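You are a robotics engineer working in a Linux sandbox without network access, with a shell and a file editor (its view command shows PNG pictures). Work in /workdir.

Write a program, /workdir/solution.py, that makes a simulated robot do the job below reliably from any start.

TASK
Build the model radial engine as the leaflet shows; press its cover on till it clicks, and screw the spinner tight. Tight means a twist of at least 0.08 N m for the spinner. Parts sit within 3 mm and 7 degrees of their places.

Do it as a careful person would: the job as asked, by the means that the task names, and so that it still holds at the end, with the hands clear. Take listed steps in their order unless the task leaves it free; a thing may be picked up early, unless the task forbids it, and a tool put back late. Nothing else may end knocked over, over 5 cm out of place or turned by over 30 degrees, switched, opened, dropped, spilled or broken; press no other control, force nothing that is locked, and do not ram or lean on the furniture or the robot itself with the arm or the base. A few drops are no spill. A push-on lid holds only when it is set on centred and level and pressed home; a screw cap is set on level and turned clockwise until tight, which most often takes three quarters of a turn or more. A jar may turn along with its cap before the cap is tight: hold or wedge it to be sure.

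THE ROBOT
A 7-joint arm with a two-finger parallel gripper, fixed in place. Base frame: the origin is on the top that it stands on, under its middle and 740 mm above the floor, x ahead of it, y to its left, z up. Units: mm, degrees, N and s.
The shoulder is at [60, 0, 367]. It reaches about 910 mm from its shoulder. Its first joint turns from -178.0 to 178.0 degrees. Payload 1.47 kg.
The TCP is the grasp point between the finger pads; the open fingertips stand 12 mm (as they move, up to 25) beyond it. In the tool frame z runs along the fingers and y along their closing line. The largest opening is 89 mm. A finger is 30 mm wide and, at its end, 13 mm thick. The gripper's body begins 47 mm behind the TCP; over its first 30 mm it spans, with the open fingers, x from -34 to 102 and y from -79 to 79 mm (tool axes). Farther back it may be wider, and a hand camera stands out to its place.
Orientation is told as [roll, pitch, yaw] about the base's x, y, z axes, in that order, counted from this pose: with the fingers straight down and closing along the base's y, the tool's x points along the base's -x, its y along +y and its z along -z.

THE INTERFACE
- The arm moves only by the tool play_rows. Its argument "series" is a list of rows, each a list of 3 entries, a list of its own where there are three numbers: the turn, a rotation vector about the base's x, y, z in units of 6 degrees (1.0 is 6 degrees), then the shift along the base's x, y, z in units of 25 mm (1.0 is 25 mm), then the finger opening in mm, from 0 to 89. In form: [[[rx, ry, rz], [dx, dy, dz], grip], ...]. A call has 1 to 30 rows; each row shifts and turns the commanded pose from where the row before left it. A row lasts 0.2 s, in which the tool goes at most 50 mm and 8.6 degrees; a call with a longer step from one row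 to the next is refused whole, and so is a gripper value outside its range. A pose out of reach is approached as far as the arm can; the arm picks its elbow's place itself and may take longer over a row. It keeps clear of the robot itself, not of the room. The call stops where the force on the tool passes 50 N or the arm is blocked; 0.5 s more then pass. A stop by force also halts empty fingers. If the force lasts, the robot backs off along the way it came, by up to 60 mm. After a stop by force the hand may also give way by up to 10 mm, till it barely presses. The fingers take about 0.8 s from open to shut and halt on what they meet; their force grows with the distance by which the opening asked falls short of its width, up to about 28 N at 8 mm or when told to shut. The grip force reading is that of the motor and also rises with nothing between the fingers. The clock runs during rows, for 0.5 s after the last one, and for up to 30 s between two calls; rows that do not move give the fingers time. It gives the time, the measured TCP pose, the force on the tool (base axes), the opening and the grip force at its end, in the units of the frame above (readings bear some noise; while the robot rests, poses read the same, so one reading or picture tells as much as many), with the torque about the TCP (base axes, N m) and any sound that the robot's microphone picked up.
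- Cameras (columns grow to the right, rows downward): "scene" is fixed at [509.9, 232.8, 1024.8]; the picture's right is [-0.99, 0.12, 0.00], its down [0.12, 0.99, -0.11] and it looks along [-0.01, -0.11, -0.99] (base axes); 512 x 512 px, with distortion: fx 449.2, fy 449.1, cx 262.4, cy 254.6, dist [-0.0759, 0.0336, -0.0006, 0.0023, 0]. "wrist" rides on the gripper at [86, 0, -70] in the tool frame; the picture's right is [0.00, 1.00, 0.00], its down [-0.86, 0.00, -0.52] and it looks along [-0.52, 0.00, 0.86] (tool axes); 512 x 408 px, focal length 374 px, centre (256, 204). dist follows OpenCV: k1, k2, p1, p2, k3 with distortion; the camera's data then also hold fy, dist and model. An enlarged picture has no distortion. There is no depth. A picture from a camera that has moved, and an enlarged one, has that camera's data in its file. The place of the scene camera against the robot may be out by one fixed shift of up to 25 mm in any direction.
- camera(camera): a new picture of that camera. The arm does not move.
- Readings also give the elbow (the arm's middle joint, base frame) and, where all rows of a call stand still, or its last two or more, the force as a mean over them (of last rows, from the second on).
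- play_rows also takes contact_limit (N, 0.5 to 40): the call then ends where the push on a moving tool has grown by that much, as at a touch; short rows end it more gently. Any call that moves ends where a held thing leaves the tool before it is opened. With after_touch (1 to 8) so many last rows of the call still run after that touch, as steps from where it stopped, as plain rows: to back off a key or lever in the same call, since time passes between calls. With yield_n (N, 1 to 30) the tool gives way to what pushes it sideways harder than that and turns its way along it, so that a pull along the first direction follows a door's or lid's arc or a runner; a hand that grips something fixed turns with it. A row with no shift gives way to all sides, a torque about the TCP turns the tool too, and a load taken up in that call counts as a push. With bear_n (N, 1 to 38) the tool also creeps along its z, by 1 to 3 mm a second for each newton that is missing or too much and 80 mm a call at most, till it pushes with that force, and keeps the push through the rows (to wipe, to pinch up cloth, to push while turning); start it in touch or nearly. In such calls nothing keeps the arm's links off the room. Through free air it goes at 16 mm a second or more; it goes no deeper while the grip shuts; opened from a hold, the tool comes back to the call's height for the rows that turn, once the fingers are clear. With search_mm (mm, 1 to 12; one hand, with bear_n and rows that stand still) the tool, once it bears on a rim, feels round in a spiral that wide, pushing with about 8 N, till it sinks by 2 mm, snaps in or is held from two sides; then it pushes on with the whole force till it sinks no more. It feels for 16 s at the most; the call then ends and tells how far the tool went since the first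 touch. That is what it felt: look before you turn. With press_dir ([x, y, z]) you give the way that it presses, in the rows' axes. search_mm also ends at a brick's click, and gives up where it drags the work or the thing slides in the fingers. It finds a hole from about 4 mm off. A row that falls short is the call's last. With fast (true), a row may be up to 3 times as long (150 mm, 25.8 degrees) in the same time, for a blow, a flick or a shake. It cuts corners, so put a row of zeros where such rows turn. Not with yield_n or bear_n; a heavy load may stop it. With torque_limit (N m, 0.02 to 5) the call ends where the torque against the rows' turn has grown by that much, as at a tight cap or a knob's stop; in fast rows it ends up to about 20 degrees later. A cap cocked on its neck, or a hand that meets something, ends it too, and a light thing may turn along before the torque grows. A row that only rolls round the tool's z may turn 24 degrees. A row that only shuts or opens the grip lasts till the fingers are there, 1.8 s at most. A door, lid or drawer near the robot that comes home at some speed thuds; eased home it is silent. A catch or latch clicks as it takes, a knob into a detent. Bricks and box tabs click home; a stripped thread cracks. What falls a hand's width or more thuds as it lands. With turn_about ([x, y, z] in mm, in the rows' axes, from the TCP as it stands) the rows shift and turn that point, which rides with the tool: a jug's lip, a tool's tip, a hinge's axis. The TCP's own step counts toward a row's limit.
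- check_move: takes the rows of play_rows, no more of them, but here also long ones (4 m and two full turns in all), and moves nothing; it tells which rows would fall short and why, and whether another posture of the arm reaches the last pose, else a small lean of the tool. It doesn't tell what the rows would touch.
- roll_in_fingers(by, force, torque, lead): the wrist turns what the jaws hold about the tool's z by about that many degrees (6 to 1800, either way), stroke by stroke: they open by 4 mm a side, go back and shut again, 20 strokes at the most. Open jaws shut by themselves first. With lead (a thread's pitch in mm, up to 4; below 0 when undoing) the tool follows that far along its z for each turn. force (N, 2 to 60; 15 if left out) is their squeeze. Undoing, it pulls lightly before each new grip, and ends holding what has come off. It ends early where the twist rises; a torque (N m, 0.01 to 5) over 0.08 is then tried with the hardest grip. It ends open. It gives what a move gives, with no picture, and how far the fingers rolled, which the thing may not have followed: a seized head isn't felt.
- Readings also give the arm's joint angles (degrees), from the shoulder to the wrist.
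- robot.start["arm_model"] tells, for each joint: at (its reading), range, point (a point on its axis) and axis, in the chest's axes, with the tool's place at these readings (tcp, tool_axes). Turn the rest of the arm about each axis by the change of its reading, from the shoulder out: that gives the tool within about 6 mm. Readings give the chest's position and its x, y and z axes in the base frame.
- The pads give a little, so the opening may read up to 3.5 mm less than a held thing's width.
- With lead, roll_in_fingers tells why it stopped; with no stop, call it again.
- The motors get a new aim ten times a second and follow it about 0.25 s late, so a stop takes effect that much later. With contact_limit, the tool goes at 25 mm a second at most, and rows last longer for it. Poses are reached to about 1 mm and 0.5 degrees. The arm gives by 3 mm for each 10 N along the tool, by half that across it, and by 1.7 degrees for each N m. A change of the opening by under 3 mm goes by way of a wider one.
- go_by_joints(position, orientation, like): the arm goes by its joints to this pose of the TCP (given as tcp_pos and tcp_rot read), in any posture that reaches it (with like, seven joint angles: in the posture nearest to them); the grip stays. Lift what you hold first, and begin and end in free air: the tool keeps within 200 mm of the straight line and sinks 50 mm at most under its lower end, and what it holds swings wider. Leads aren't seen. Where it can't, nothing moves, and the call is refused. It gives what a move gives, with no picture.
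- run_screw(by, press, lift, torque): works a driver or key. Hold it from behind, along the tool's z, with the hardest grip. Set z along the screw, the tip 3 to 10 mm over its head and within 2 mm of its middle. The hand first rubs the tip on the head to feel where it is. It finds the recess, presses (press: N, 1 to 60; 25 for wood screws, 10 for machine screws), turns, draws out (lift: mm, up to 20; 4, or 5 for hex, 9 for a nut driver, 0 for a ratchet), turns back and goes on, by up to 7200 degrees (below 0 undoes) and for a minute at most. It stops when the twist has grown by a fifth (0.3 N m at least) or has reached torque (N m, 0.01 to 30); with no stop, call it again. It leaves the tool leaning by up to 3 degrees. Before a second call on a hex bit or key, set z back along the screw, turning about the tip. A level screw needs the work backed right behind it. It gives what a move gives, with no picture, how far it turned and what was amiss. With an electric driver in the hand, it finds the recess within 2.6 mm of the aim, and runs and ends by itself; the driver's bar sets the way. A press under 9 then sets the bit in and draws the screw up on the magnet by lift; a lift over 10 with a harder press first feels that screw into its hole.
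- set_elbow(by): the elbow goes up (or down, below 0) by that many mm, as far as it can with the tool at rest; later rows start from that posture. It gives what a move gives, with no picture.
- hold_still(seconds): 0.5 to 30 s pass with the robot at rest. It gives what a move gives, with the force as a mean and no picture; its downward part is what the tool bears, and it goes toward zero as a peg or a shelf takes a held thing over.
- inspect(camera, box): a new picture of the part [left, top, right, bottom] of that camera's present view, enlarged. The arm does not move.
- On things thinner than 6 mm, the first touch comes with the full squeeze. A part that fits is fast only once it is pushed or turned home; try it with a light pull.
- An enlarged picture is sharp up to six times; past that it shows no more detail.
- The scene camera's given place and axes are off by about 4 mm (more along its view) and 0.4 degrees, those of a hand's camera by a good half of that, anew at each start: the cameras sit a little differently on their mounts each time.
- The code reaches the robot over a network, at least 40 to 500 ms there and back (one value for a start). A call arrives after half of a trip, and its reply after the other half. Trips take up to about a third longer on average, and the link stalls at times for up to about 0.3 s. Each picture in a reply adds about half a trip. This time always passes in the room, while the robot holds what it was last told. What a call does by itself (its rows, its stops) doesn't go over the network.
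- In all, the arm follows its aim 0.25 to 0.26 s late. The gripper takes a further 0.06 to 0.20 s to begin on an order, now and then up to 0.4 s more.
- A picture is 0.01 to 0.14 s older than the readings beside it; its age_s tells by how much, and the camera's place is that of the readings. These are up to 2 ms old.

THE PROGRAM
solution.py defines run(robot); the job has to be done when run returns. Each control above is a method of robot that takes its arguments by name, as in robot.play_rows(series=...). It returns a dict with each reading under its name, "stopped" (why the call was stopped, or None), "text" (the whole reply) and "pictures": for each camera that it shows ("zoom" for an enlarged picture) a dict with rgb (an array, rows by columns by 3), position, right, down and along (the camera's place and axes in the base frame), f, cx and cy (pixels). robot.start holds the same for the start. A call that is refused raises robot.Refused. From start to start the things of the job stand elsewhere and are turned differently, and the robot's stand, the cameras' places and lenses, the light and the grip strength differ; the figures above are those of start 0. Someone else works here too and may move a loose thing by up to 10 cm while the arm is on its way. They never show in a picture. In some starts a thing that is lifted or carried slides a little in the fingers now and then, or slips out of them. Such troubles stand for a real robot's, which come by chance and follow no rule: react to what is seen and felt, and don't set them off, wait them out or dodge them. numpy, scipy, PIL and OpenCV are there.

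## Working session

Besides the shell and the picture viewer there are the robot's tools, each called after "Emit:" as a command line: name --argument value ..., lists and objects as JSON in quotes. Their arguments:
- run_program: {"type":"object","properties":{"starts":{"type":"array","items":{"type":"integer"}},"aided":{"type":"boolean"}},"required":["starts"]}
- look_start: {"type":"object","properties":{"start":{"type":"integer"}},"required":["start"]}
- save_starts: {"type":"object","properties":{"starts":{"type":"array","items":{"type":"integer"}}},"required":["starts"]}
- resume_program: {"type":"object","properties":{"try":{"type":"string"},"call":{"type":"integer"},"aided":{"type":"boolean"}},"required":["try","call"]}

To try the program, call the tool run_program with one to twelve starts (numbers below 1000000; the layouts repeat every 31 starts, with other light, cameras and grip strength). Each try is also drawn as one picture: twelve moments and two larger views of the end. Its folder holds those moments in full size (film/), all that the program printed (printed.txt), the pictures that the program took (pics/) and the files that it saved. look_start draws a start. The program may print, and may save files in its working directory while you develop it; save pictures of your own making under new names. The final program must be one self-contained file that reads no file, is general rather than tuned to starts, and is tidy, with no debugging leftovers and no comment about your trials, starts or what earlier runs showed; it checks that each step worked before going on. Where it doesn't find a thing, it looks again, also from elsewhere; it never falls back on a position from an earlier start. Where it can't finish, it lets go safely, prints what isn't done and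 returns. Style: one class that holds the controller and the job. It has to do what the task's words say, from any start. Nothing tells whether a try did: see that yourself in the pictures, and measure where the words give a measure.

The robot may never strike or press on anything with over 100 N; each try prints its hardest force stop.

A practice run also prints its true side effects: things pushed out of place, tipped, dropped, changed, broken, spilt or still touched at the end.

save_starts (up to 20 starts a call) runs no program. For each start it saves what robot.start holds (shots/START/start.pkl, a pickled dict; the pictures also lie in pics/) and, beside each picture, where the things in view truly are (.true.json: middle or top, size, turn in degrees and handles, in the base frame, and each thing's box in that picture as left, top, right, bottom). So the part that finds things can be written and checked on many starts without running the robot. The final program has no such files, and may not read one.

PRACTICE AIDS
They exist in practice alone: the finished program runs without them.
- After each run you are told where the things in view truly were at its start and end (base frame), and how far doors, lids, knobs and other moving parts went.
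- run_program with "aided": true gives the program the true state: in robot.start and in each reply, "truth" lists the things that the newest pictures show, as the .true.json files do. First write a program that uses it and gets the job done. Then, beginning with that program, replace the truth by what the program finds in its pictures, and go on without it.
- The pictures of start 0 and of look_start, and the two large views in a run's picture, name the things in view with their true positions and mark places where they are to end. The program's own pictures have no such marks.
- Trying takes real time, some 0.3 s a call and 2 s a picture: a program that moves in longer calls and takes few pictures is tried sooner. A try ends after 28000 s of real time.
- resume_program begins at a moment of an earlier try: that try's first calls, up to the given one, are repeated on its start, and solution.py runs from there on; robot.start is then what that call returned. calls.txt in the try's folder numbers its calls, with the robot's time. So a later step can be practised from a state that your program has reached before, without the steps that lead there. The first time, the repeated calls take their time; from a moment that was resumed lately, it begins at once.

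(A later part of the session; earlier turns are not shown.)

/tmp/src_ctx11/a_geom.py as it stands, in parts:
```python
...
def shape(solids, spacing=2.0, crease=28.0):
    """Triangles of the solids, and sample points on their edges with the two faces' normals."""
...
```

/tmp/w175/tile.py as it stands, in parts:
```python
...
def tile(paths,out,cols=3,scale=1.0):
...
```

Emit:
run_program --starts '[28,29,30,265,270,249,252,255,257,259,261,263]'

```text
start 28: the program ran to its end; ended at 1674 s after 846 calls; force stops 0; side effects: none; picture: runs/050_start28/film.png
truly, at the start (base frame, mm): exhaust ring middle [742.0, -3.0, 16.0], turned 180.0 degrees; finned cylinder middle [701.0, 197.0, 21.0], turned 17.0 degrees; finned cylinder middle [261.0, -24.0, 21.0], turned -85.0 degrees; finned cylinder middle [379.0, 292.0, 11.0], turned -175.0 degrees; finned cylinder middle [384.0, 52.0, 21.0], turned -180.0 degrees; finned cylinder middle [306.0, 46.0, 21.0], turned -45.0 degrees; finned cylinder middle [281.0, 221.0, 21.0], turned -18.0 degrees; finned cylinder middle [581.0, 291.0, 11.0], turned 149.0 degrees; ignition ring middle [752.0, 117.0, 16.0], turned 180.0 degrees; large gear middle [388.0, -6.0, 15.0], turned -92.0 degrees; small gear middle [441.0, 292.0, 5.0], turned -150.0 degrees; small gear middle [469.0, 32.0, 15.0], turned -48.0 degrees; small gear middle [785.0, 182.0, 15.0], turned -162.0 degrees; gear housing middle [708.0, 276.0, 17.0], turned 136.0 degrees; propeller middle [467.0, 205.0, 16.0], turned -3.0 degrees; hub plate middle [526.0, -15.0, 19.0], turned 180.0 degrees
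truly, at the end (base frame, mm): exhaust ring middle [521.0, 119.0, 32.0], turned -179.0 degrees; finned cylinder middle [542.0, 165.0, 56.0], turned 64.0 degrees; finned cylinder middle [560.0, 88.0, 56.0], turned -39.0 degrees; finned cylinder middle [481.0, 88.0, 56.0], turned -141.0 degrees; finned cylinder middle [498.0, 165.0, 56.0], turned 116.0 degrees; finned cylinder middle [471.0, 131.0, 56.0], turned 167.0 degrees; finned cylinder middle [570.0, 131.0, 56.0], turned 13.0 degrees; finned cylinder middle [520.0, 69.0, 56.0], turned -90.0 degrees; ignition ring middle [520.0, 120.0, 75.0], turned -180.0 degrees; gear housing middle [520.0, 120.0, 88.0], turned 115.0 degrees; propeller middle [521.0, 120.0, 105.0], turned 0.0 degrees; hub plate middle [520.0, 120.0, 112.0], turned -139.0 degrees; crankcase cover middle [520.0, 120.0, 77.0], turned 180.0 degrees; spinner middle [520.0, 120.0, 128.0], turned -94.0 degrees; crankcase middle [520.0, 120.0, 68.0], turned -180.0 degrees; engine kit board middle [520.0, 95.0, 9.0], turned 180.0 degrees
the arm was stopped (stopped in row 8: the held thing left the tool; the commanded pose is now the measured one); trying again
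the fingers missed the ignition ring; trying again
the arm was stopped (stopped in row 3: the held thing left the tool; the commanded pose is now the measured one); trying again
the fingers missed the propeller; trying again
The engine is built, its cover has clicked and its spinner is tight.

start 29: the program ran to its end; ended at 1723 s after 796 calls; force stops 0; side effects: none; picture: runs/050_start29/film.png
truly, at the start (base frame, mm): exhaust ring middle [742.0, 47.0, 16.0], turned 180.0 degrees; finned cylinder middle [580.0, 300.0, 21.0], turned 20.0 degrees; finned cylinder middle [393.0, 341.0, 11.0], turned 153.0 degrees; finned cylinder middle [704.0, 183.0, 21.0], turned -8.0 degrees; finned cylinder middle [417.0, 87.0, 21.0], turned 20.0 degrees; finned cylinder middle [242.0, 336.0, 11.0], turned 158.0 degrees; finned cylinder middle [356.0, 236.0, 21.0], turned -8.0 degrees; finned cylinder middle [502.0, 328.0, 11.0], turned -56.0 degrees; ignition ring middle [835.0, 185.0, 13.0], turned 95.0 degrees; large gear middle [648.0, 336.0, 5.0], turned -102.0 degrees; small gear middle [625.0, 204.0, 15.0], turned -57.0 degrees; small gear middle [856.0, 86.0, 5.0], turned 125.0 degrees; small gear middle [767.0, 161.0, 15.0], turned -47.0 degrees; gear housing middle [732.0, 320.0, 18.0], turned 126.0 degrees; propeller middle [330.0, 13.0, 16.0], turned 180.0 degrees; hub plate middle [526.0, 35.0, 19.0], turned 180.0 degrees
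truly, at the end (base frame, mm): exhaust ring middle [520.0, 171.0, 32.0], turned -180.0 degrees; finned cylinder middle [542.0, 215.0, 56.0], turned 64.0 degrees; finned cylinder middle [470.0, 181.0, 56.0], turned 167.0 degrees; finned cylinder middle [560.0, 139.0, 56.0], turned -39.0 degrees; finned cylinder middle [498.0, 216.0, 56.0], turned 116.0 degrees; finned cylinder middle [520.0, 119.0, 56.0], turned -90.0 degrees; finned cylinder middle [569.0, 181.0, 56.0], turned 13.0 degrees; finned cylinder middle [480.0, 139.0, 56.0], turned -141.0 degrees; ignition ring middle [519.0, 170.0, 75.0], turned -1.0 degrees; gear housing middle [520.0, 170.0, 88.0], turned 110.0 degrees; propeller middle [520.0, 169.0, 105.0], turned -180.0 degrees; hub plate middle [520.0, 170.0, 112.0], turned 152.0 degrees; crankcase cover middle [520.0, 170.0, 77.0], turned 180.0 degrees; spinner middle [520.0, 170.0, 128.0], turned 83.0 degrees; crankcase middle [520.0, 170.0, 68.0], turned -180.0 degrees; engine kit board middle [520.0, 145.0, 9.0], turned 180.0 degrees
the fingers missed the cylinder; trying again
The engine is built, its cover has clicked and its spinner is tight.

start 30: the program ran to its end; ended at 1757 s after 764 calls; force stops 0; side effects: none; picture: runs/050_start30/film.png
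truly, at the start (base frame, mm): exhaust ring middle [692.0, 47.0, 16.0], turned 180.0 degrees; finned cylinder middle [146.0, 314.0, 11.0], turned -130.0 degrees; finned cylinder middle [428.0, 327.0, 11.0], turned 7.0 degrees; finned cylinder middle [289.0, 100.0, 21.0], turned -30.0 degrees; finned cylinder middle [328.0, 329.0, 11.0], turned -21.0 degrees; finned cylinder middle [554.0, 271.0, 21.0], turned 93.0 degrees; finned cylinder middle [409.0, 76.0, 21.0], turned 30.0 degrees; finned cylinder middle [417.0, 268.0, 21.0], turned 133.0 degrees; ignition ring middle [787.0, 177.0, 13.0], turned 125.0 degrees; large gear middle [632.0, 203.0, 15.0], turned 53.0 degrees; small gear middle [345.0, 64.0, 15.0], turned -109.0 degrees; small gear middle [487.0, -7.0, 15.0], turned -149.0 degrees; small gear middle [610.0, 298.0, 15.0], turned 11.0 degrees; gear housing middle [717.0, 298.0, 22.0], turned -64.0 degrees; propeller middle [280.0, 13.0, 16.0], turned 180.0 degrees; hub plate middle [476.0, 35.0, 19.0], turned 180.0 degrees
truly, at the end (base frame, mm): exhaust ring middle [471.0, 170.0, 32.0], turned -180.0 degrees; finned cylinder middle [510.0, 139.0, 56.0], turned -39.0 degrees; finned cylinder middle [448.0, 215.0, 56.0], turned 116.0 degrees; finned cylinder middle [471.0, 119.0, 56.0], turned -90.0 degrees; finned cylinder middle [421.0, 181.0, 56.0], turned 167.0 degrees; finned cylinder middle [520.0, 181.0, 56.0], turned 13.0 degrees; finned cylinder middle [493.0, 215.0, 56.0], turned 64.0 degrees; finned cylinder middle [431.0, 138.0, 56.0], turned -141.0 degrees; ignition ring middle [470.0, 171.0, 75.0], turned 178.0 degrees; gear housing middle [470.0, 170.0, 88.0], turned -67.0 degrees; propeller middle [471.0, 170.0, 105.0], turned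 180.0 degrees; hub plate middle [470.0, 170.0, 112.0], turned -118.0 degrees; crankcase cover middle [470.0, 170.0, 77.0], turned -180.0 degrees; spinner middle [470.0, 170.0, 128.0], turned -145.0 degrees; crankcase middle [470.0, 170.0, 68.0], turned -180.0 degrees; engine kit board middle [470.0, 145.0, 9.0], turned 180.0 degrees
the small gear is not where it was; trying again
The engine is built, its cover has clicked and its spinner is tight.

start 265: the program ran to its end; ended at 1537 s after 746 calls; force stops 0; side effects: none; picture: runs/050_start265/film.png
truly, at the start (base frame, mm): exhaust ring middle [692.0, -53.0, 16.0], turned 180.0 degrees; finned cylinder middle [439.0, 183.0, 21.0], turned -166.0 degrees; finned cylinder middle [333.0, 185.0, 21.0], turned -59.0 degrees; finned cylinder middle [242.0, 107.0, 21.0], turned 110.0 degrees; finned cylinder middle [228.0, 219.0, 11.0], turned -174.0 degrees; finned cylinder middle [367.0, 109.0, 21.0], turned -15.0 degrees; finned cylinder middle [156.0, -21.0, 11.0], turned -97.0 degrees; finned cylinder middle [174.0, 76.0, 21.0], turned -161.0 degrees; ignition ring middle [791.0, 126.0, 13.0], turned -161.0 degrees; large gear middle [597.0, 4.0, 15.0], turned -126.0 degrees; small gear middle [808.0, 46.0, 5.0], turned 77.0 degrees; small gear middle [383.0, 237.0, 5.0], turned -81.0 degrees; small gear middle [302.0, 106.0, 15.0], turned -52.0 degrees; gear housing middle [547.0, 227.0, 17.0], turned 94.0 degrees; propeller middle [280.0, -87.0, 16.0], turned 180.0 degrees; hub plate middle [476.0, -65.0, 19.0], turned 180.0 degrees
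truly, at the end (base frame, mm): exhaust ring middle [471.0, 70.0, 32.0], turned 180.0 degrees; finned cylinder middle [421.0, 82.0, 56.0], turned 167.0 degrees; finned cylinder middle [520.0, 82.0, 56.0], turned 13.0 degrees; finned cylinder middle [493.0, 116.0, 56.0], turned 64.0 degrees; finned cylinder middle [431.0, 38.0, 56.0], turned -141.0 degrees; finned cylinder middle [510.0, 39.0, 56.0], turned -39.0 degrees; finned cylinder middle [470.0, 19.0, 56.0], turned -90.0 degrees; finned cylinder middle [448.0, 116.0, 56.0], turned 116.0 degrees; ignition ring middle [471.0, 70.0, 75.0], turned -179.0 degrees; gear housing middle [471.0, 70.0, 88.0], turned 61.0 degrees; propeller middle [470.0, 70.0, 105.0], turned -179.0 degrees; hub plate middle [470.0, 70.0, 112.0], turned -133.0 degrees; crankcase cover middle [470.0, 70.0, 77.0], turned 180.0 degrees; spinner middle [470.0, 70.0, 128.0], turned -73.0 degrees; crankcase middle [470.0, 70.0, 68.0], turned 180.0 degrees; engine kit board middle [470.0, 45.0, 9.0], turned 180.0 degrees
The engine is built, its cover has clicked and its spinner is tight.

start 270: the program ran to its end; ended at 1538 s after 739 calls; force stops 0; side effects: none; picture: runs/050_start270/film.png
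truly, at the start (base frame, mm): exhaust ring middle [806.0, -17.0, 13.0], turned -98.0 degrees; finned cylinder middle [382.0, 107.0, 21.0], turned 54.0 degrees; finned cylinder middle [210.0, 284.0, 17.0], turned 139.0 degrees; finned cylinder middle [198.0, 207.0, 11.0], turned 93.0 degrees; finned cylinder middle [407.0, 161.0, 21.0], turned -3.0 degrees; finned cylinder middle [307.0, 271.0, 21.0], turned -10.0 degrees; finned cylinder middle [545.0, 337.0, 11.0], turned 172.0 degrees; finned cylinder middle [269.0, 98.0, 21.0], turned -160.0 degrees; ignition ring middle [803.0, 184.0, 16.0], turned 96.0 degrees; large gear middle [667.0, 153.0, 15.0], turned -19.0 degrees; small gear middle [432.0, 338.0, 5.0], turned 60.0 degrees; small gear middle [320.0, 225.0, 15.0], turned -143.0 degrees; small gear middle [576.0, 15.0, 15.0], turned -171.0 degrees; gear housing middle [690.0, 277.0, 22.0], turned -89.0 degrees; propeller middle [330.0, 13.0, 16.0], turned -180.0 degrees; hub plate middle [526.0, 35.0, 19.0], turned -180.0 degrees
truly, at the end (base frame, mm): exhaust ring middle [519.0, 170.0, 32.0], turned 180.0 degrees; finned cylinder middle [543.0, 216.0, 56.0], turned 64.0 degrees; finned cylinder middle [471.0, 182.0, 56.0], turned 167.0 degrees; finned cylinder middle [560.0, 139.0, 56.0], turned -39.0 degrees; finned cylinder middle [570.0, 181.0, 56.0], turned 13.0 degrees; finned cylinder middle [521.0, 119.0, 56.0], turned -90.0 degrees; finned cylinder middle [481.0, 138.0, 56.0], turned -141.0 degrees; finned cylinder middle [498.0, 216.0, 56.0], turned 116.0 degrees; ignition ring middle [521.0, 170.0, 75.0], turned 0.0 degrees; gear housing middle [521.0, 170.0, 88.0], turned -90.0 degrees; propeller middle [521.0, 170.0, 105.0], turned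 -180.0 degrees; hub plate middle [521.0, 170.0, 112.0], turned -147.0 degrees; crankcase cover middle [520.0, 170.0, 77.0], turned -60.0 degrees; spinner middle [520.0, 170.0, 128.0], turned -119.0 degrees; crankcase middle [520.0, 170.0, 68.0], turned 180.0 degrees; engine kit board middle [520.0, 145.0, 9.0], turned 180.0 degrees
The engine is built, its cover has clicked and its spinner is tight.

start 249: the program ran to its end; ended at 1509 s after 752 calls; force stops 0; side effects: none; picture: runs/050_start249/film.png
truly, at the start (base frame, mm): exhaust ring middle [839.0, 26.0, 13.0], turned -47.0 degrees; finned cylinder middle [413.0, 137.0, 21.0], turned 103.0 degrees; finned cylinder middle [428.0, 277.0, 11.0], turned 173.0 degrees; finned cylinder middle [317.0, 199.0, 21.0], turned -51.0 degrees; finned cylinder middle [494.0, 237.0, 21.0], turned 64.0 degrees; finned cylinder middle [245.0, 232.0, 21.0], turned 161.0 degrees; finned cylinder middle [314.0, 117.0, 21.0], turned -167.0 degrees; finned cylinder middle [221.0, 63.0, 21.0], turned -10.0 degrees; ignition ring middle [825.0, 185.0, 15.0], turned 101.0 degrees; large gear middle [617.0, 273.0, 5.0], turned -19.0 degrees; small gear middle [491.0, -59.0, 15.0], turned 158.0 degrees; small gear middle [556.0, 206.0, 15.0], turned 157.0 degrees; small gear middle [608.0, 227.0, 15.0], turned -114.0 degrees; gear housing middle [720.0, 213.0, 22.0], turned -180.0 degrees; propeller middle [330.0, -37.0, 16.0], turned -180.0 degrees; hub plate middle [526.0, -15.0, 19.0], turned -180.0 degrees
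truly, at the end (base frame, mm): exhaust ring middle [519.0, 120.0, 32.0], turned 180.0 degrees; finned cylinder middle [480.0, 88.0, 56.0], turned -141.0 degrees; finned cylinder middle [520.0, 69.0, 56.0], turned -90.0 degrees; finned cylinder middle [498.0, 165.0, 56.0], turned 116.0 degrees; finned cylinder middle [570.0, 130.0, 56.0], turned 13.0 degrees; finned cylinder middle [471.0, 130.0, 56.0], turned 167.0 degrees; finned cylinder middle [560.0, 88.0, 56.0], turned -39.0 degrees; finned cylinder middle [542.0, 165.0, 56.0], turned 64.0 degrees; ignition ring middle [520.0, 119.0, 75.0], turned 179.0 degrees; gear housing middle [520.0, 119.0, 88.0], turned -180.0 degrees; propeller middle [520.0, 120.0, 105.0], turned 178.0 degrees; hub plate middle [520.0, 120.0, 112.0], turned 154.0 degrees; crankcase cover middle [520.0, 119.0, 77.0], turned 179.0 degrees; spinner middle [520.0, 119.0, 128.0], turned -7.0 degrees; crankcase middle [520.0, 119.0, 68.0], turned 180.0 degrees; engine kit board middle [520.0, 95.0, 9.0], turned 180.0 degrees
the arm was stopped (stopped in row 10: the arm was blocked (arm near the robot's body); the commanded pose is now the measured one); trying again
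The engine is built, its cover has clicked and its spinner is tight.

start 252: the program ran to its end; ended at 1417 s after 747 calls; force stops 0; side effects: none; picture: runs/050_start252/film.png
truly, at the start (base frame, mm): exhaust ring middle [759.0, 128.0, 16.0], turned 177.0 degrees; finned cylinder middle [564.0, 386.0, 21.0], turned 18.0 degrees; finned cylinder middle [266.0, 431.0, 11.0], turned -35.0 degrees; finned cylinder middle [251.0, 348.0, 21.0], turned 148.0 degrees; finned cylinder middle [172.0, 283.0, 21.0], turned 15.0 degrees; finned cylinder middle [183.0, 202.0, 21.0], turned -93.0 degrees; finned cylinder middle [447.0, 374.0, 21.0], turned -98.0 degrees; finned cylinder middle [342.0, 428.0, 11.0], turned -55.0 degrees; ignition ring middle [702.0, 267.0, 16.0], turned 180.0 degrees; large gear middle [584.0, 198.0, 15.0], turned -135.0 degrees; small gear middle [795.0, 344.0, 5.0], turned 48.0 degrees; small gear middle [386.0, 172.0, 15.0], turned -64.0 degrees; small gear middle [546.0, 204.0, 15.0], turned 166.0 degrees; gear housing middle [676.0, 417.0, 19.0], turned 99.0 degrees; propeller middle [280.0, 113.0, 16.0], turned 180.0 degrees; hub plate middle [476.0, 135.0, 19.0], turned 180.0 degrees
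truly, at the end (base frame, mm): exhaust ring middle [471.0, 269.0, 32.0], turned -180.0 degrees; finned cylinder middle [493.0, 315.0, 56.0], turned 64.0 degrees; finned cylinder middle [448.0, 315.0, 56.0], turned 116.0 degrees; finned cylinder middle [520.0, 281.0, 56.0], turned 13.0 degrees; finned cylinder middle [510.0, 238.0, 56.0], turned -39.0 degrees; finned cylinder middle [421.0, 281.0, 56.0], turned 167.0 degrees; finned cylinder middle [431.0, 238.0, 56.0], turned -142.0 degrees; finned cylinder middle [470.0, 219.0, 56.0], turned -90.0 degrees; ignition ring middle [470.0, 270.0, 75.0], turned -180.0 degrees; gear housing middle [470.0, 269.0, 88.0], turned 82.0 degrees; propeller middle [470.0, 270.0, 105.0], turned 179.0 degrees; hub plate middle [470.0, 269.0, 112.0], turned 167.0 degrees; crankcase cover middle [470.0, 270.0, 77.0], turned -180.0 degrees; spinner middle [470.0, 270.0, 128.0], turned 64.0 degrees; crankcase middle [470.0, 270.0, 68.0], turned 180.0 degrees; engine kit board middle [470.0, 245.0, 9.0], turned 180.0 degrees
The engine is built, its cover has clicked and its spinner is tight.

start 255: the program ran to its end; ended at 1455 s after 786 calls; force stops 0; side effects: none; picture: runs/050_start255/film.png
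truly, at the start (base frame, mm): exhaust ring middle [682.0, -31.0, 16.0], turned 179.0 degrees; finned cylinder middle [154.0, 76.0, 11.0], turned 78.0 degrees; finned cylinder middle [334.0, 112.0, 21.0], turned -180.0 degrees; finned cylinder middle [615.0, 158.0, 21.0], turned 91.0 degrees; finned cylinder middle [368.0, -33.0, 21.0], turned -117.0 degrees; finned cylinder middle [332.0, 186.0, 21.0], turned -168.0 degrees; finned cylinder middle [150.0, 198.0, 11.0], turned -94.0 degrees; finned cylinder middle [177.0, -24.0, 21.0], turned 157.0 degrees; ignition ring middle [454.0, 209.0, 15.0], turned -51.0 degrees; large gear middle [602.0, 235.0, 5.0], turned 174.0 degrees; small gear middle [698.0, -101.0, 15.0], turned -64.0 degrees; small gear middle [810.0, -74.0, 5.0], turned 37.0 degrees; small gear middle [584.0, 114.0, 15.0], turned -87.0 degrees; gear housing middle [670.0, 163.0, 22.0], turned 180.0 degrees; propeller middle [280.0, -87.0, 16.0], turned 180.0 degrees; hub plate middle [476.0, -65.0, 19.0], turned 180.0 degrees
truly, at the end (base frame, mm): exhaust ring middle [470.0, 71.0, 32.0], turned 180.0 degrees; finned cylinder middle [510.0, 38.0, 56.0], turned -39.0 degrees; finned cylinder middle [520.0, 81.0, 56.0], turned 13.0 degrees; finned cylinder middle [421.0, 82.0, 56.0], turned 167.0 degrees; finned cylinder middle [448.0, 116.0, 56.0], turned 116.0 degrees; finned cylinder middle [470.0, 19.0, 56.0], turned -90.0 degrees; finned cylinder middle [430.0, 39.0, 56.0], turned -141.0 degrees; finned cylinder middle [493.0, 116.0, 56.0], turned 64.0 degrees; ignition ring middle [470.0, 70.0, 75.0], turned 1.0 degrees; gear housing middle [470.0, 70.0, 88.0], turned -164.0 degrees; propeller middle [470.0, 70.0, 105.0], turned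 180.0 degrees; hub plate middle [470.0, 70.0, 112.0], turned -132.0 degrees; crankcase cover middle [470.0, 70.0, 77.0], turned -60.0 degrees; spinner middle [470.0, 70.0, 128.0], turned 76.0 degrees; crankcase middle [470.0, 70.0, 68.0], turned 180.0 degrees; engine kit board middle [470.0, 45.0, 9.0], turned 180.0 degrees
the fingers missed the cylinder; trying again
the large gear is not where it was; trying again
The engine is built, its cover has clicked and its spinner is tight.

start 257: the program ran to its end; ended at 1757 s after 755 calls; force stops 0; side effects: none; picture: runs/050_start257/film.png
truly, at the start (base frame, mm): exhaust ring middle [758.0, -23.0, 13.0], turned -81.0 degrees; finned cylinder middle [158.0, 322.0, 11.0], turned 56.0 degrees; finned cylinder middle [157.0, 239.0, 17.0], turned 137.0 degrees; finned cylinder middle [205.0, 181.0, 21.0], turned 1.0 degrees; finned cylinder middle [336.0, 295.0, 21.0], turned 27.0 degrees; finned cylinder middle [288.0, 161.0, 21.0], turned 138.0 degrees; finned cylinder middle [176.0, 107.0, 21.0], turned -86.0 degrees; finned cylinder middle [238.0, 65.0, 21.0], turned 162.0 degrees; ignition ring middle [482.0, 284.0, 16.0], turned 5.0 degrees; large gear middle [573.0, 279.0, 15.0], turned 96.0 degrees; small gear middle [658.0, 148.0, 15.0], turned -39.0 degrees; small gear middle [366.0, 106.0, 15.0], turned 61.0 degrees; small gear middle [750.0, 261.0, 15.0], turned 142.0 degrees; gear housing middle [754.0, 102.0, 22.0], turned 112.0 degrees; propeller middle [280.0, 13.0, 16.0], turned -180.0 degrees; hub plate middle [476.0, 35.0, 19.0], turned -180.0 degrees
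truly, at the end (base frame, mm): exhaust ring middle [471.0, 170.0, 32.0], turned 180.0 degrees; finned cylinder middle [510.0, 138.0, 56.0], turned -39.0 degrees; finned cylinder middle [448.0, 215.0, 56.0], turned 116.0 degrees; finned cylinder middle [493.0, 215.0, 56.0], turned 64.0 degrees; finned cylinder middle [520.0, 181.0, 56.0], turned 13.0 degrees; finned cylinder middle [431.0, 138.0, 56.0], turned -141.0 degrees; finned cylinder middle [470.0, 119.0, 56.0], turned -90.0 degrees; finned cylinder middle [421.0, 181.0, 56.0], turned 167.0 degrees; ignition ring middle [471.0, 170.0, 75.0], turned 0.0 degrees; gear housing middle [470.0, 169.0, 88.0], turned 131.0 degrees; propeller middle [470.0, 169.0, 105.0], turned 179.0 degrees; hub plate middle [470.0, 169.0, 112.0], turned -135.0 degrees; crankcase cover middle [471.0, 170.0, 77.0], turned -180.0 degrees; spinner middle [471.0, 170.0, 128.0], turned -97.0 degrees; crankcase middle [471.0, 170.0, 68.0], turned -180.0 degrees; engine kit board middle [470.0, 145.0, 9.0], turned 180.0 degrees
the cylinder does not sit in its place; trying again
The engine is built, its cover has clicked and its spinner is tight.

start 259: the program ran to its end; ended at 1314 s after 751 calls; force stops 0; side effects: none; picture: runs/050_start259/film.png
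truly, at the start (base frame, mm): exhaust ring middle [381.0, -597.0, 16.0], turned 135.0 degrees; finned cylinder middle [240.0, -404.0, 21.0], turned 144.0 degrees; finned cylinder middle [119.0, -393.0, 21.0], turned 130.0 degrees; finned cylinder middle [61.0, -293.0, 21.0], turned -113.0 degrees; finned cylinder middle [413.0, -494.0, 21.0], turned -103.0 degrees; finned cylinder middle [17.0, -238.0, 21.0], turned 122.0 degrees; finned cylinder middle [235.0, -144.0, 21.0], turned -53.0 degrees; finned cylinder middle [104.0, -202.0, 21.0], turned 173.0 degrees; ignition ring middle [517.0, -563.0, 16.0], turned 53.0 degrees; large gear middle [415.0, -404.0, 15.0], turned -94.0 degrees; small gear middle [621.0, -424.0, 5.0], turned -176.0 degrees; small gear middle [276.0, -229.0, 15.0], turned -167.0 degrees; small gear middle [188.0, -307.0, 15.0], turned 71.0 degrees; gear housing middle [530.0, -384.0, 22.0], turned 63.0 degrees; propeller middle [358.0, -246.0, 16.0], turned -40.0 degrees; hub plate middle [220.0, -453.0, 19.0], turned 135.0 degrees
truly, at the end (base frame, mm): exhaust ring middle [312.0, -353.0, 32.0], turned 135.0 degrees; finned cylinder middle [284.0, -311.0, 56.0], turned 122.0 degrees; finned cylinder middle [276.0, -390.0, 56.0], turned -135.0 degrees; finned cylinder middle [317.0, -404.0, 56.0], turned -84.0 degrees; finned cylinder middle [355.0, -380.0, 56.0], turned -32.0 degrees; finned cylinder middle [261.0, -348.0, 56.0], turned 174.0 degrees; finned cylinder middle [359.0, -337.0, 56.0], turned 19.0 degrees; finned cylinder middle [328.0, -306.0, 56.0], turned 71.0 degrees; ignition ring middle [311.0, -353.0, 75.0], turned 134.0 degrees; gear housing middle [312.0, -353.0, 88.0], turned 30.0 degrees; propeller middle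 [311.0, -353.0, 105.0], turned -44.0 degrees; hub plate middle [312.0, -354.0, 112.0], turned 150.0 degrees; crankcase cover middle [312.0, -354.0, 77.0], turned 135.0 degrees; spinner middle [312.0, -354.0, 128.0], turned 136.0 degrees; crankcase middle [312.0, -354.0, 68.0], turned 135.0 degrees; engine kit board middle [294.0, -371.0, 9.0], turned 135.0 degrees
the exhaust ring is not where it was; trying again
the arm was stopped (stopped in row 10: the held thing left the tool; the commanded pose is now the measured one); trying again
The engine is built, its cover has clicked and its spinner is tight.

start 261: the simulator could not run this start; take another

start 263: the program ran to its end; ended at 1524 s after 749 calls; force stops 0; side effects: none; picture: runs/050_start263/film.png
truly, at the start (base frame, mm): exhaust ring middle [732.0, 83.0, 16.0], turned 3.0 degrees; finned cylinder middle [663.0, 268.0, 21.0], turned 82.0 degrees; finned cylinder middle [356.0, 96.0, 21.0], turned -41.0 degrees; finned cylinder middle [317.0, 241.0, 21.0], turned 75.0 degrees; finned cylinder middle [598.0, 37.0, 21.0], turned -98.0 degrees; finned cylinder middle [231.0, 331.0, 11.0], turned -17.0 degrees; finned cylinder middle [379.0, 321.0, 11.0], turned -17.0 degrees; finned cylinder middle [297.0, 343.0, 11.0], turned 4.0 degrees; ignition ring middle [828.0, 243.0, 14.0], turned 98.0 degrees; large gear middle [356.0, 157.0, 15.0], turned 177.0 degrees; small gear middle [719.0, -10.0, 15.0], turned 116.0 degrees; small gear middle [606.0, 217.0, 15.0], turned 155.0 degrees; small gear middle [436.0, 156.0, 15.0], turned -36.0 degrees; gear housing middle [735.0, 239.0, 22.0], turned 9.0 degrees; propeller middle [269.0, 75.0, 16.0], turned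 78.0 degrees; hub plate middle [526.0, 35.0, 19.0], turned -180.0 degrees
truly, at the end (base frame, mm): exhaust ring middle [521.0, 169.0, 32.0], turned 0.0 degrees; finned cylinder middle [471.0, 181.0, 56.0], turned 167.0 degrees; finned cylinder middle [498.0, 215.0, 56.0], turned 116.0 degrees; finned cylinder middle [570.0, 181.0, 56.0], turned 13.0 degrees; finned cylinder middle [481.0, 138.0, 56.0], turned -141.0 degrees; finned cylinder middle [560.0, 138.0, 56.0], turned -39.0 degrees; finned cylinder middle [521.0, 119.0, 56.0], turned -90.0 degrees; finned cylinder middle [542.0, 215.0, 56.0], turned 64.0 degrees; ignition ring middle [521.0, 170.0, 75.0], turned 0.0 degrees; gear housing middle [520.0, 169.0, 88.0], turned 10.0 degrees; propeller middle [520.0, 170.0, 105.0], turned 0.0 degrees; hub plate middle [521.0, 170.0, 112.0], turned -133.0 degrees; crankcase cover middle [520.0, 170.0, 77.0], turned 59.0 degrees; spinner middle [520.0, 170.0, 128.0], turned -156.0 degrees; crankcase middle [520.0, 170.0, 68.0], turned -180.0 degrees; engine kit board middle [520.0, 145.0, 9.0], turned 180.0 degrees
the arm was stopped (stopped in row 11: the held thing left the tool; the commanded pose is now the measured one); trying again
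The engine is built, its cover has clicked and its spinner is tight.
```

```bash
cd /workdir; ls runs/050_start249 | head -20; ls runs/050_start249/film; grep -n -i "blocked" -r runs/050_start249/*.txt | head; head -5 runs/050_start249/calls.txt; cmp solution.py runs/050_start249/solution.py && echo same
```

```text
calls.txt
film
film.png
pics
printed.txt
solution.py
00_0s.png
01_42s.png
02_105s.png
03_173s.png
04_243s.png
05_357s.png
06_499s.png
07_703s.png
08_965s.png
09_1132s.png
10_1329s.png
11_1509s.png
runs/050_start249/printed.txt:1:the arm was stopped (stopped in row 10: the arm was blocked (arm near the robot's body); the commanded pose is now the measured one); trying again
1 3.0 s inspect
2 6.5 s play_rows
3 7.8 s play_rows
4 11.6 s go_by_joints
5 13.1 s play_rows
same
```

View /workdir/runs/050_start249/film.png

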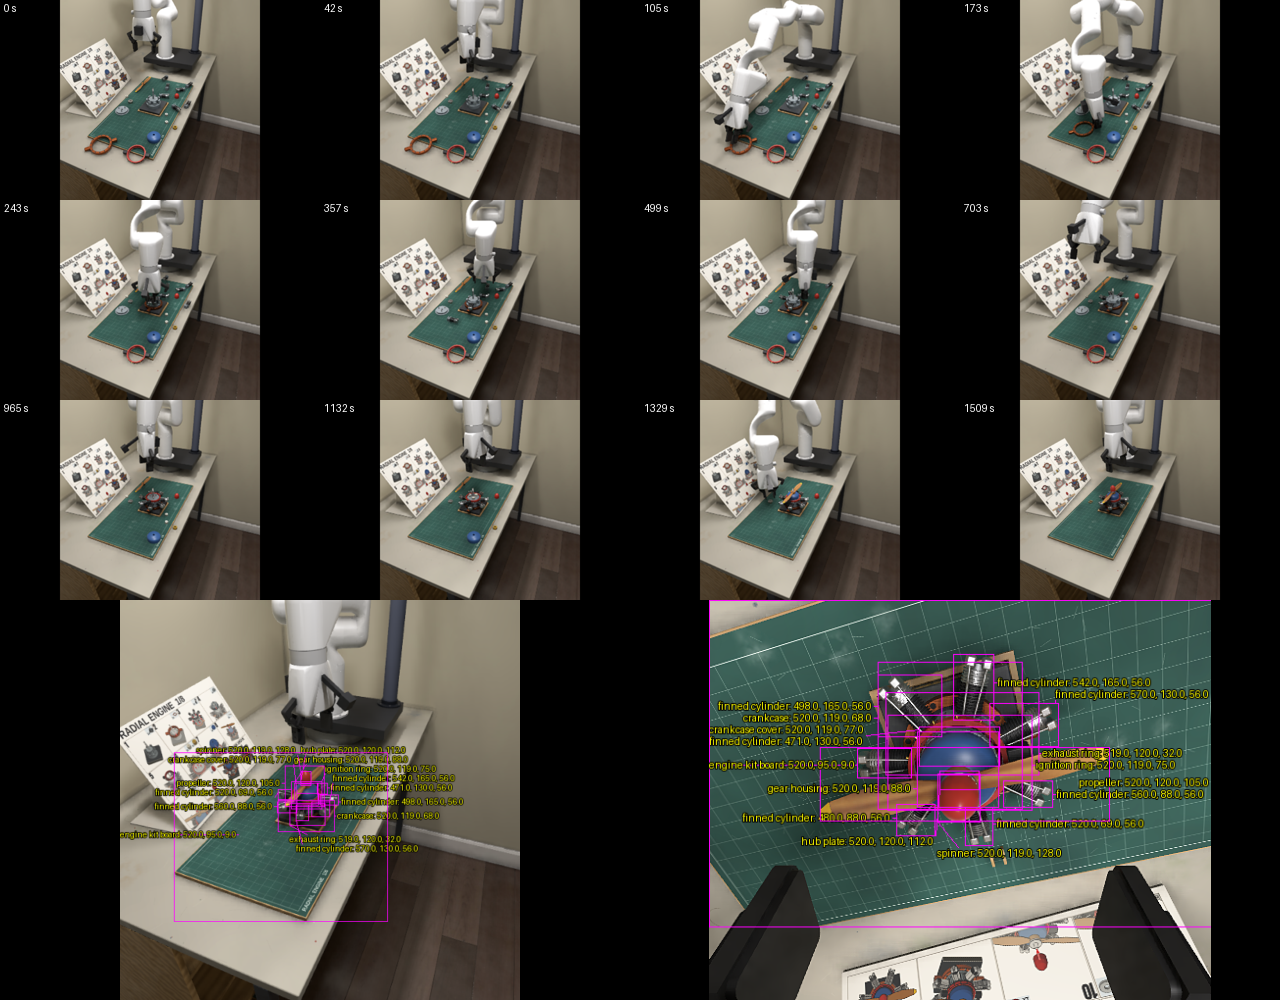

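```bash
cd /workdir && ls runs/050_start249/pics | head -20; ls runs/050_start249/pics | wc -l; cat tile.py | head -30; python3 - <<'E'
import json,glob
f=sorted(glob.glob('runs/050_start249/pics/*.json'))[10]
print(f); print(open(f).read()[:800])
E
```

```text
000_scene.json
000_scene.png
000_wrist.json
000_wrist.png
001_zoom.json
001_zoom.png
008_wrist.json
008_wrist.png
009_zoom.json
009_zoom.png
013_zoom.json
013_zoom.png
016_zoom.json
016_zoom.png
020_zoom.json
020_zoom.png
023_zoom.json
023_zoom.png
027_zoom.json
027_zoom.png
398
import sys,cv2,numpy as np
def tile(paths,out,cols=3,scale=1.0):
    ims=[cv2.imread(p) if isinstance(p,str) else p for p in paths]
    ims=[cv2.resize(i,None,fx=scale,fy=scale,interpolation=cv2.INTER_AREA if scale<1 else cv2.INTER_CUBIC) for i in ims]
    h=max(i.shape[0] for i in ims);w=max(i.shape[1] for i in ims)
    rows=(len(ims)+cols-1)//cols
    g=np.zeros((rows*h,cols*w,3),np.uint8)
    for k,i in enumerate(ims):
        r,c=divmod(k,cols);g[r*h:r*h+i.shape[0],c*w:c*w+i.shape[1]]=i
    cv2.imwrite(out,g)
if __name__=='__main__':
    tile(sys.argv[4:],sys.argv[1],int(sys.argv[2]),float(sys.argv[3]))
runs/050_start249/pics/031_zoom.json
{"position": [593.9, 42.5, 328.0], "right": [-0.7143, -0.6999, 0.0053], "down": [-0.6156, 0.6319, 0.4708], "along": [-0.3328, 0.3331, -0.8822], "f": 557.8, "cx": 258.2, "cy": 263.0, "age_s": 0.045}
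```

```bash
cd /workdir && cat > gears.py <<'E'
import json,glob,sys,cv2,numpy as np
from collections import Counter
from tile import tile
ims=[];ends=[]
for d in sorted(glob.glob('runs/%s_start*'%sys.argv[1]),key=lambda s:int(s.split('start')[1])):
    fs=sorted(glob.glob(d+'/pics/*_zoom.json'))
    if len(fs)<20: continue
    P=[json.load(open(f)) for f in fs]
    last=np.array(P[-1]['position'])
    at=[(f,p) for f,p in zip(fs,P) if np.linalg.norm(np.array(p['position'])-last)<8]
    fmin=min(p['f'] for f,p in at)
    wholes=[f for f,p in at if p['f']<fmin*1.1]
    pick=None
    for f in wholes:
        im=cv2.imread(f[:-4]+'png'); h,w=im.shape[:2]; c=im[h//2-80:h//2+40,w//2-60:w//2+60].astype(int)
        blue=((c[...,0]>c[...,2]+40)&(c[...,0]>c[...,1]+15)).mean()
        if blue>0.2: break
        pick=f
    im=cv2.imread(pick[:-4]+'png'); h,w=im.shape[:2]; im=im[max(h//2-170,0):h//2+130,w//2-170:w//2+170].copy()
    cv2.putText(im,d.split('start')[1],(5,20),0,0.7,(0,255,255),2); ims.append(im)
    im=cv2.imread(wholes[-1][:-4]+'png'); im=cv2.resize(im,None,fx=.66,fy=.66,interpolation=cv2.INTER_AREA); cv2.putText(im,d.split('start')[1],(5,20),0,0.7,(0,255,255),2); ends.append(im)
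tile(ims,'/tmp/gears.png',4); tile(ends,'/tmp/ends.png',4)
E
python3 gears.py 050
```

```text
Traceback (most recent call last):
  File "/workdir/gears.py", line 19, in <module>
    im=cv2.imread(pick[:-4]+'png'); h,w=im.shape[:2]; im=im[max(h//2-170,0):h//2+130,w//2-170:w//2+170].copy()
                  ~~~~^^^^^
TypeError: 'NoneType' object is not subscriptable
```

View /tmp/gears.png

```text
The path /tmp/gears.png does not exist. Please provide a valid path.
```

View /tmp/ends.png

```text
The path /tmp/ends.png does not exist. Please provide a valid path.
```

```bash
cd /workdir && python3 - <<'E'
s=open('gears.py').read()
a=s.index("    pick=None"); b=s.index("    im=cv2.imread(pick")
s=s[:a]+"    pick=wholes[-5-(d.endswith('start28'))*int(sys.argv[2])]\n"+s[b:]
open('gears.py','w').write(s)
E
python3 gears.py 050 1
```

```text
Traceback (most recent call last):
  File "/workdir/gears.py", line 13, in <module>
    pick=wholes[-5-(d.endswith('start28'))*int(sys.argv[2])]
         ~~~~~~^^^^^^^^^^^^^^^^^^^^^^^^^^^^^^^^^^^^^^^^^^^^^
IndexError: list index out of range
```

View /tmp/gears.png

```text
The path /tmp/gears.png does not exist. Please provide a valid path.
```

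View /tmp/ends.png

```text
The path /tmp/ends.png does not exist. Please provide a valid path.
```

```bash
cd /workdir && for d in runs/050_start*; do echo $d $(ls $d/pics/*_zoom.json 2>/dev/null| wc -l) $(ls $d/pics | tail -1); done; python3 - <<'E'
import json,glob
for f in sorted(glob.glob('/workdir/runs/050_start28/pics/*_zoom.json'))[-14:]:
    p=json.load(open(f)); print(f[-14:],p['position'],p['f'])
E
```

```text
runs/050_start249 196 808_zoom.png
runs/050_start252 188 800_zoom.png
runs/050_start255 209 840_zoom.png
runs/050_start257 198 812_zoom.png
runs/050_start259 204 803_zoom.png
runs/050_start263 203 805_zoom.png
runs/050_start265 192 802_zoom.png
runs/050_start270 192 793_zoom.png
runs/050_start28 226 901_zoom.png
runs/050_start29 201 855_zoom.png
runs/050_start30 198 822_zoom.png
/840_zoom.json [606.0, 143.2, 230.3] 599.7
/849_zoom.json [550.3, 225.7, 329.7] 562.6
/850_zoom.json [550.3, 225.7, 329.5] 1992.8
/853_zoom.json [597.0, 42.0, 329.8] 560.5
/854_zoom.json [597.0, 42.0, 329.8] 1992.8
/857_zoom.json [386.3, 166.5, 172.7] 1361.2
/860_zoom.json [325.2, 252.8, 175.8] 1373.4
/863_zoom.json [356.2, 199.1, 166.4] 1471.6
/871_zoom.json [605.0, 141.8, 230.6] 1234.3
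/872_zoom.json [605.0, 141.8, 230.7] 597.8
/896_zoom.json [597.4, 42.6, 330.1] 562.6
/897_zoom.json [597.3, 42.6, 329.9] 1875.6
/900_zoom.json [549.8, 225.3, 327.3] 556.1
/901_zoom.json [549.8, 225.3, 327.3] 1839.5
```

```bash
cd /workdir && sed -i "s/wholes=\[f for f,p in at if p\['f'\]<fmin\*1.1\]/wholes=[f for f,p in at if 530<p['f']<590]; print(d,len(wholes))/; s/-last)<8/-last)<14/" gears.py && python3 gears.py 050 1
```

```text
runs/050_start28 22
runs/050_start29 19
runs/050_start30 19
runs/050_start249 19
runs/050_start252 19
runs/050_start255 19
runs/050_start257 20
runs/050_start259 20
runs/050_start263 20
runs/050_start265 19
runs/050_start270 19
```

View /tmp/gears.png

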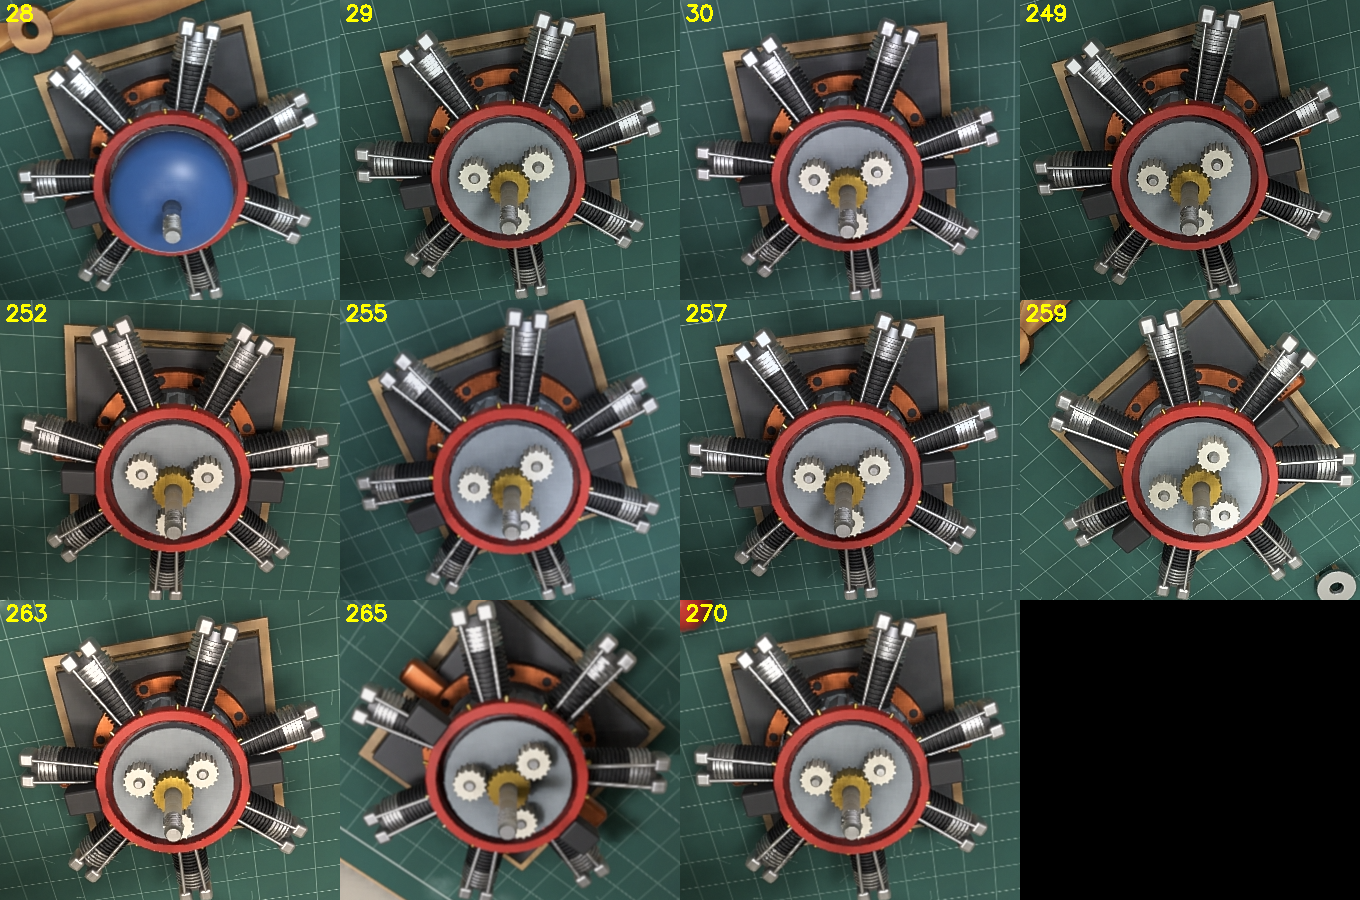

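View /tmp/ends.png

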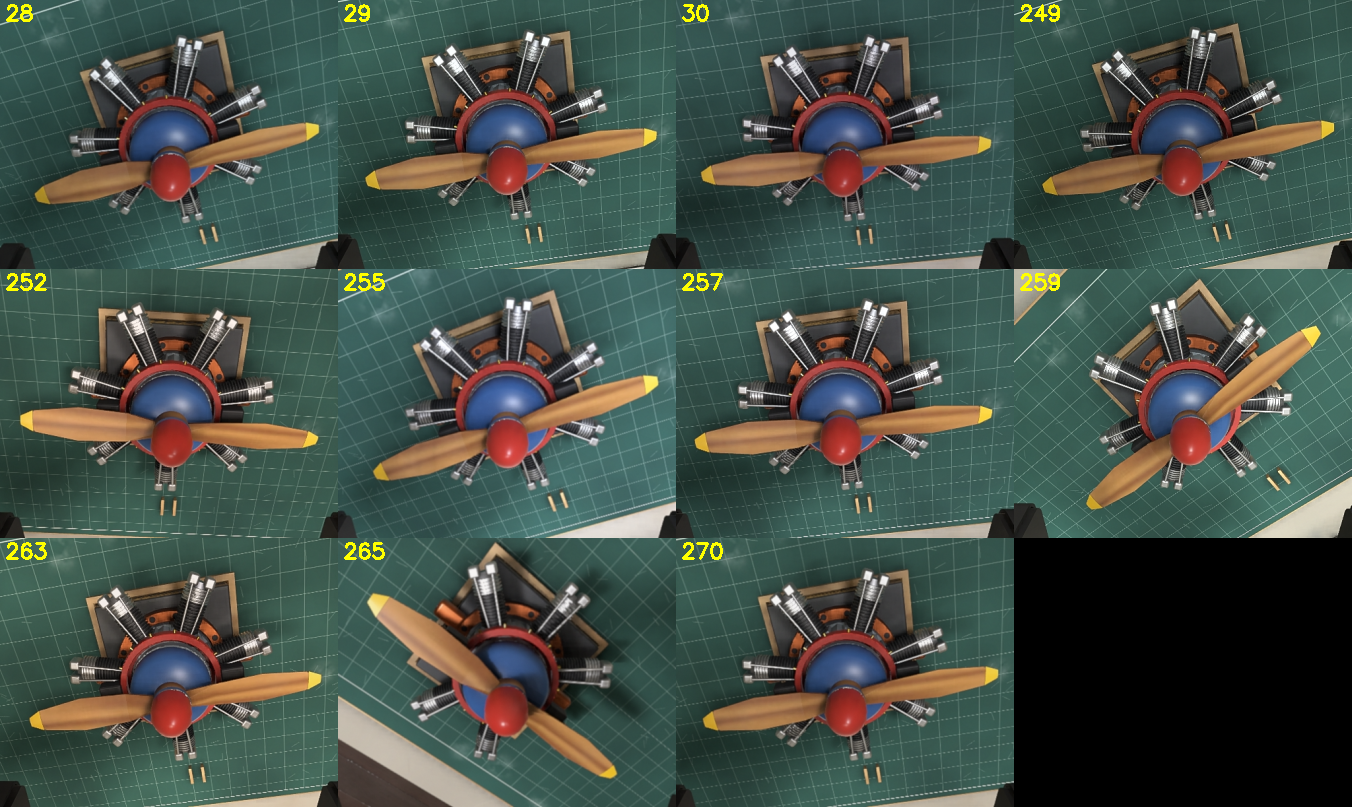

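```bash
cd /workdir && python3 gears.py 050 2 >/dev/null && python3 - <<'E'
import cv2
im=cv2.imread('/tmp/gears.png'); cv2.imwrite('/tmp/g28.png',im[:300,:340])
E
python3 - <<'E'
import json,glob
for s in (249,257):
    calls={int(l.split()[0]):l.split()[1] for l in open(f'/workdir/runs/050_start{s}/calls.txt') if l.split()[0].isdigit()}
    fs=sorted(glob.glob(f'/workdir/runs/050_start{s}/pics/*_zoom.json'))
    P=[json.load(open(f)) for f in fs]
    idx=[k for k,p in enumerate(P) if 540<p['f']<550 and p['position'][2]>400]
    print(s,[fs[k][-13:-10] for k in idx])
    k=idx[6] if len(idx)>6 else 0
    for j in range(max(k-10,0),k+2): print('  ',fs[j][-13:],P[j]['position'],P[j]['along'],P[j]['f'],calls.get(int(fs[j][-13:-10])))
E
```

```text
249 ['035', '036', '040', '041', '045', '046', '368', '369', '372', '373', '376', '377']
   327_zoom.json [305.8, 54.6, 192.9] [0.0431, 0.5008, -0.8645] 866.2 670.0
   330_zoom.json [392.2, 133.1, 166.9] [-0.5222, -0.1134, -0.8452] 876.2 673.3
   338_zoom.json [497.2, 137.8, 172.0] [0.4034, -0.3289, -0.8539] 680.6 707.1
   339_zoom.json [497.2, 137.8, 172.1] [0.4035, -0.3288, -0.8539] 373.7 707.4
   350_zoom.json [549.3, 223.8, 329.4] [-0.1316, -0.4538, -0.8813] 561.0 735.8
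   351_zoom.json [549.3, 223.8, 329.4] [-0.1316, -0.4538, -0.8813] 1506.4 739.0
   354_zoom.json [593.6, 41.7, 328.9] [-0.3359, 0.3358, -0.88] 558.4 742.7
   355_zoom.json [593.6, 41.7, 328.9] [-0.3359, 0.3358, -0.8801] 1337.3 744.1
   358_zoom.json [356.4, 44.9, 144.5] [-0.8379, 0.1213, -0.5321] 873.6 751.3
   361_zoom.json [304.0, 168.4, 144.4] [-0.5311, -0.6647, -0.5256] 861.3 755.9
   368_zoom.json [413.8, 95.4, 420.7] [-0.5028, 0.0036, -0.8644] 544.5 766.7
   369_zoom.json [413.8, 95.4, 420.7] [-0.5028, 0.0036, -0.8644] 544.5 767.1
257 ['037', '038', '041', '042', '046', '047', '231', '232', '235', '236', '239', '240']
   185_zoom.json [392.9, 339.5, 84.6] [-0.6225, -0.6256, -0.4702] 702.5 426.0
   193_zoom.json [387.7, 333.1, 173.0] [-0.497, -0.5029, -0.7072] 871.2 439.5
   196_zoom.json [374.7, 241.5, 192.7] [-0.4849, 0.1203, -0.8663] 861.3 443.6
   200_zoom.json [372.4, 201.7, 167.3] [-0.3731, 0.3541, -0.8576] 881.2 449.8
   208_zoom.json [484.6, 142.9, 173.7] [-0.2227, 0.4613, -0.8588] 685.7 482.2
   209_zoom.json [484.7, 142.9, 173.7] [-0.2226, 0.4613, -0.8588] 373.7 484.9
   221_zoom.json [556.0, 100.6, 329.0] [-0.3678, 0.2919, -0.8829] 560.5 535.2
   222_zoom.json [556.0, 100.6, 328.9] [-0.3677, 0.292, -0.8829] 1571.7 535.7
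   226_zoom.json [487.0, 275.9, 328.9] [-0.0587, -0.4669, -0.8824] 560.5 544.3
   227_zoom.json [487.0, 275.9, 329.0] [-0.0586, -0.4669, -0.8824] 1356.8 547.3
   231_zoom.json [367.2, 143.6, 422.4] [-0.4958, -0.0017, -0.8684] 544.5 555.7
   232_zoom.json [367.2, 143.6, 422.3] [-0.4959, -0.0017, -0.8683] 544.5 558.5
```

View /tmp/g28.png

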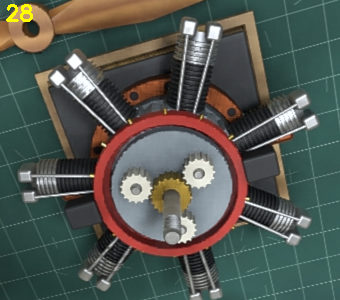

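```bash
cd /workdir && sed -n 355,370p runs/050_start249/calls.txt; cp solution.py /workdir/final_050.py; python3 tile.py /tmp/t.png 3 0.8 runs/050_start257/pics/{208,221,222,226,227}_zoom.png runs/050_start249/pics/358_zoom.png; cat > solution.py <<'E'
def run(robot):
    print(robot.start["text"])
E
```

```text
355 744.1 s play_rows
356 746.1 s play_rows
357 747.3 s play_rows
358 751.3 s play_rows
359 752.7 s play_rows
360 753.6 s play_rows
361 755.9 s play_rows
362 758.5 s play_rows
363 759.0 s check_move
364 760.8 s play_rows
365 761.1 s inspect
366 761.5 s inspect
367 762.2 s check_move
368 766.7 s play_rows
369 767.1 s inspect
370 767.4 s inspect
```

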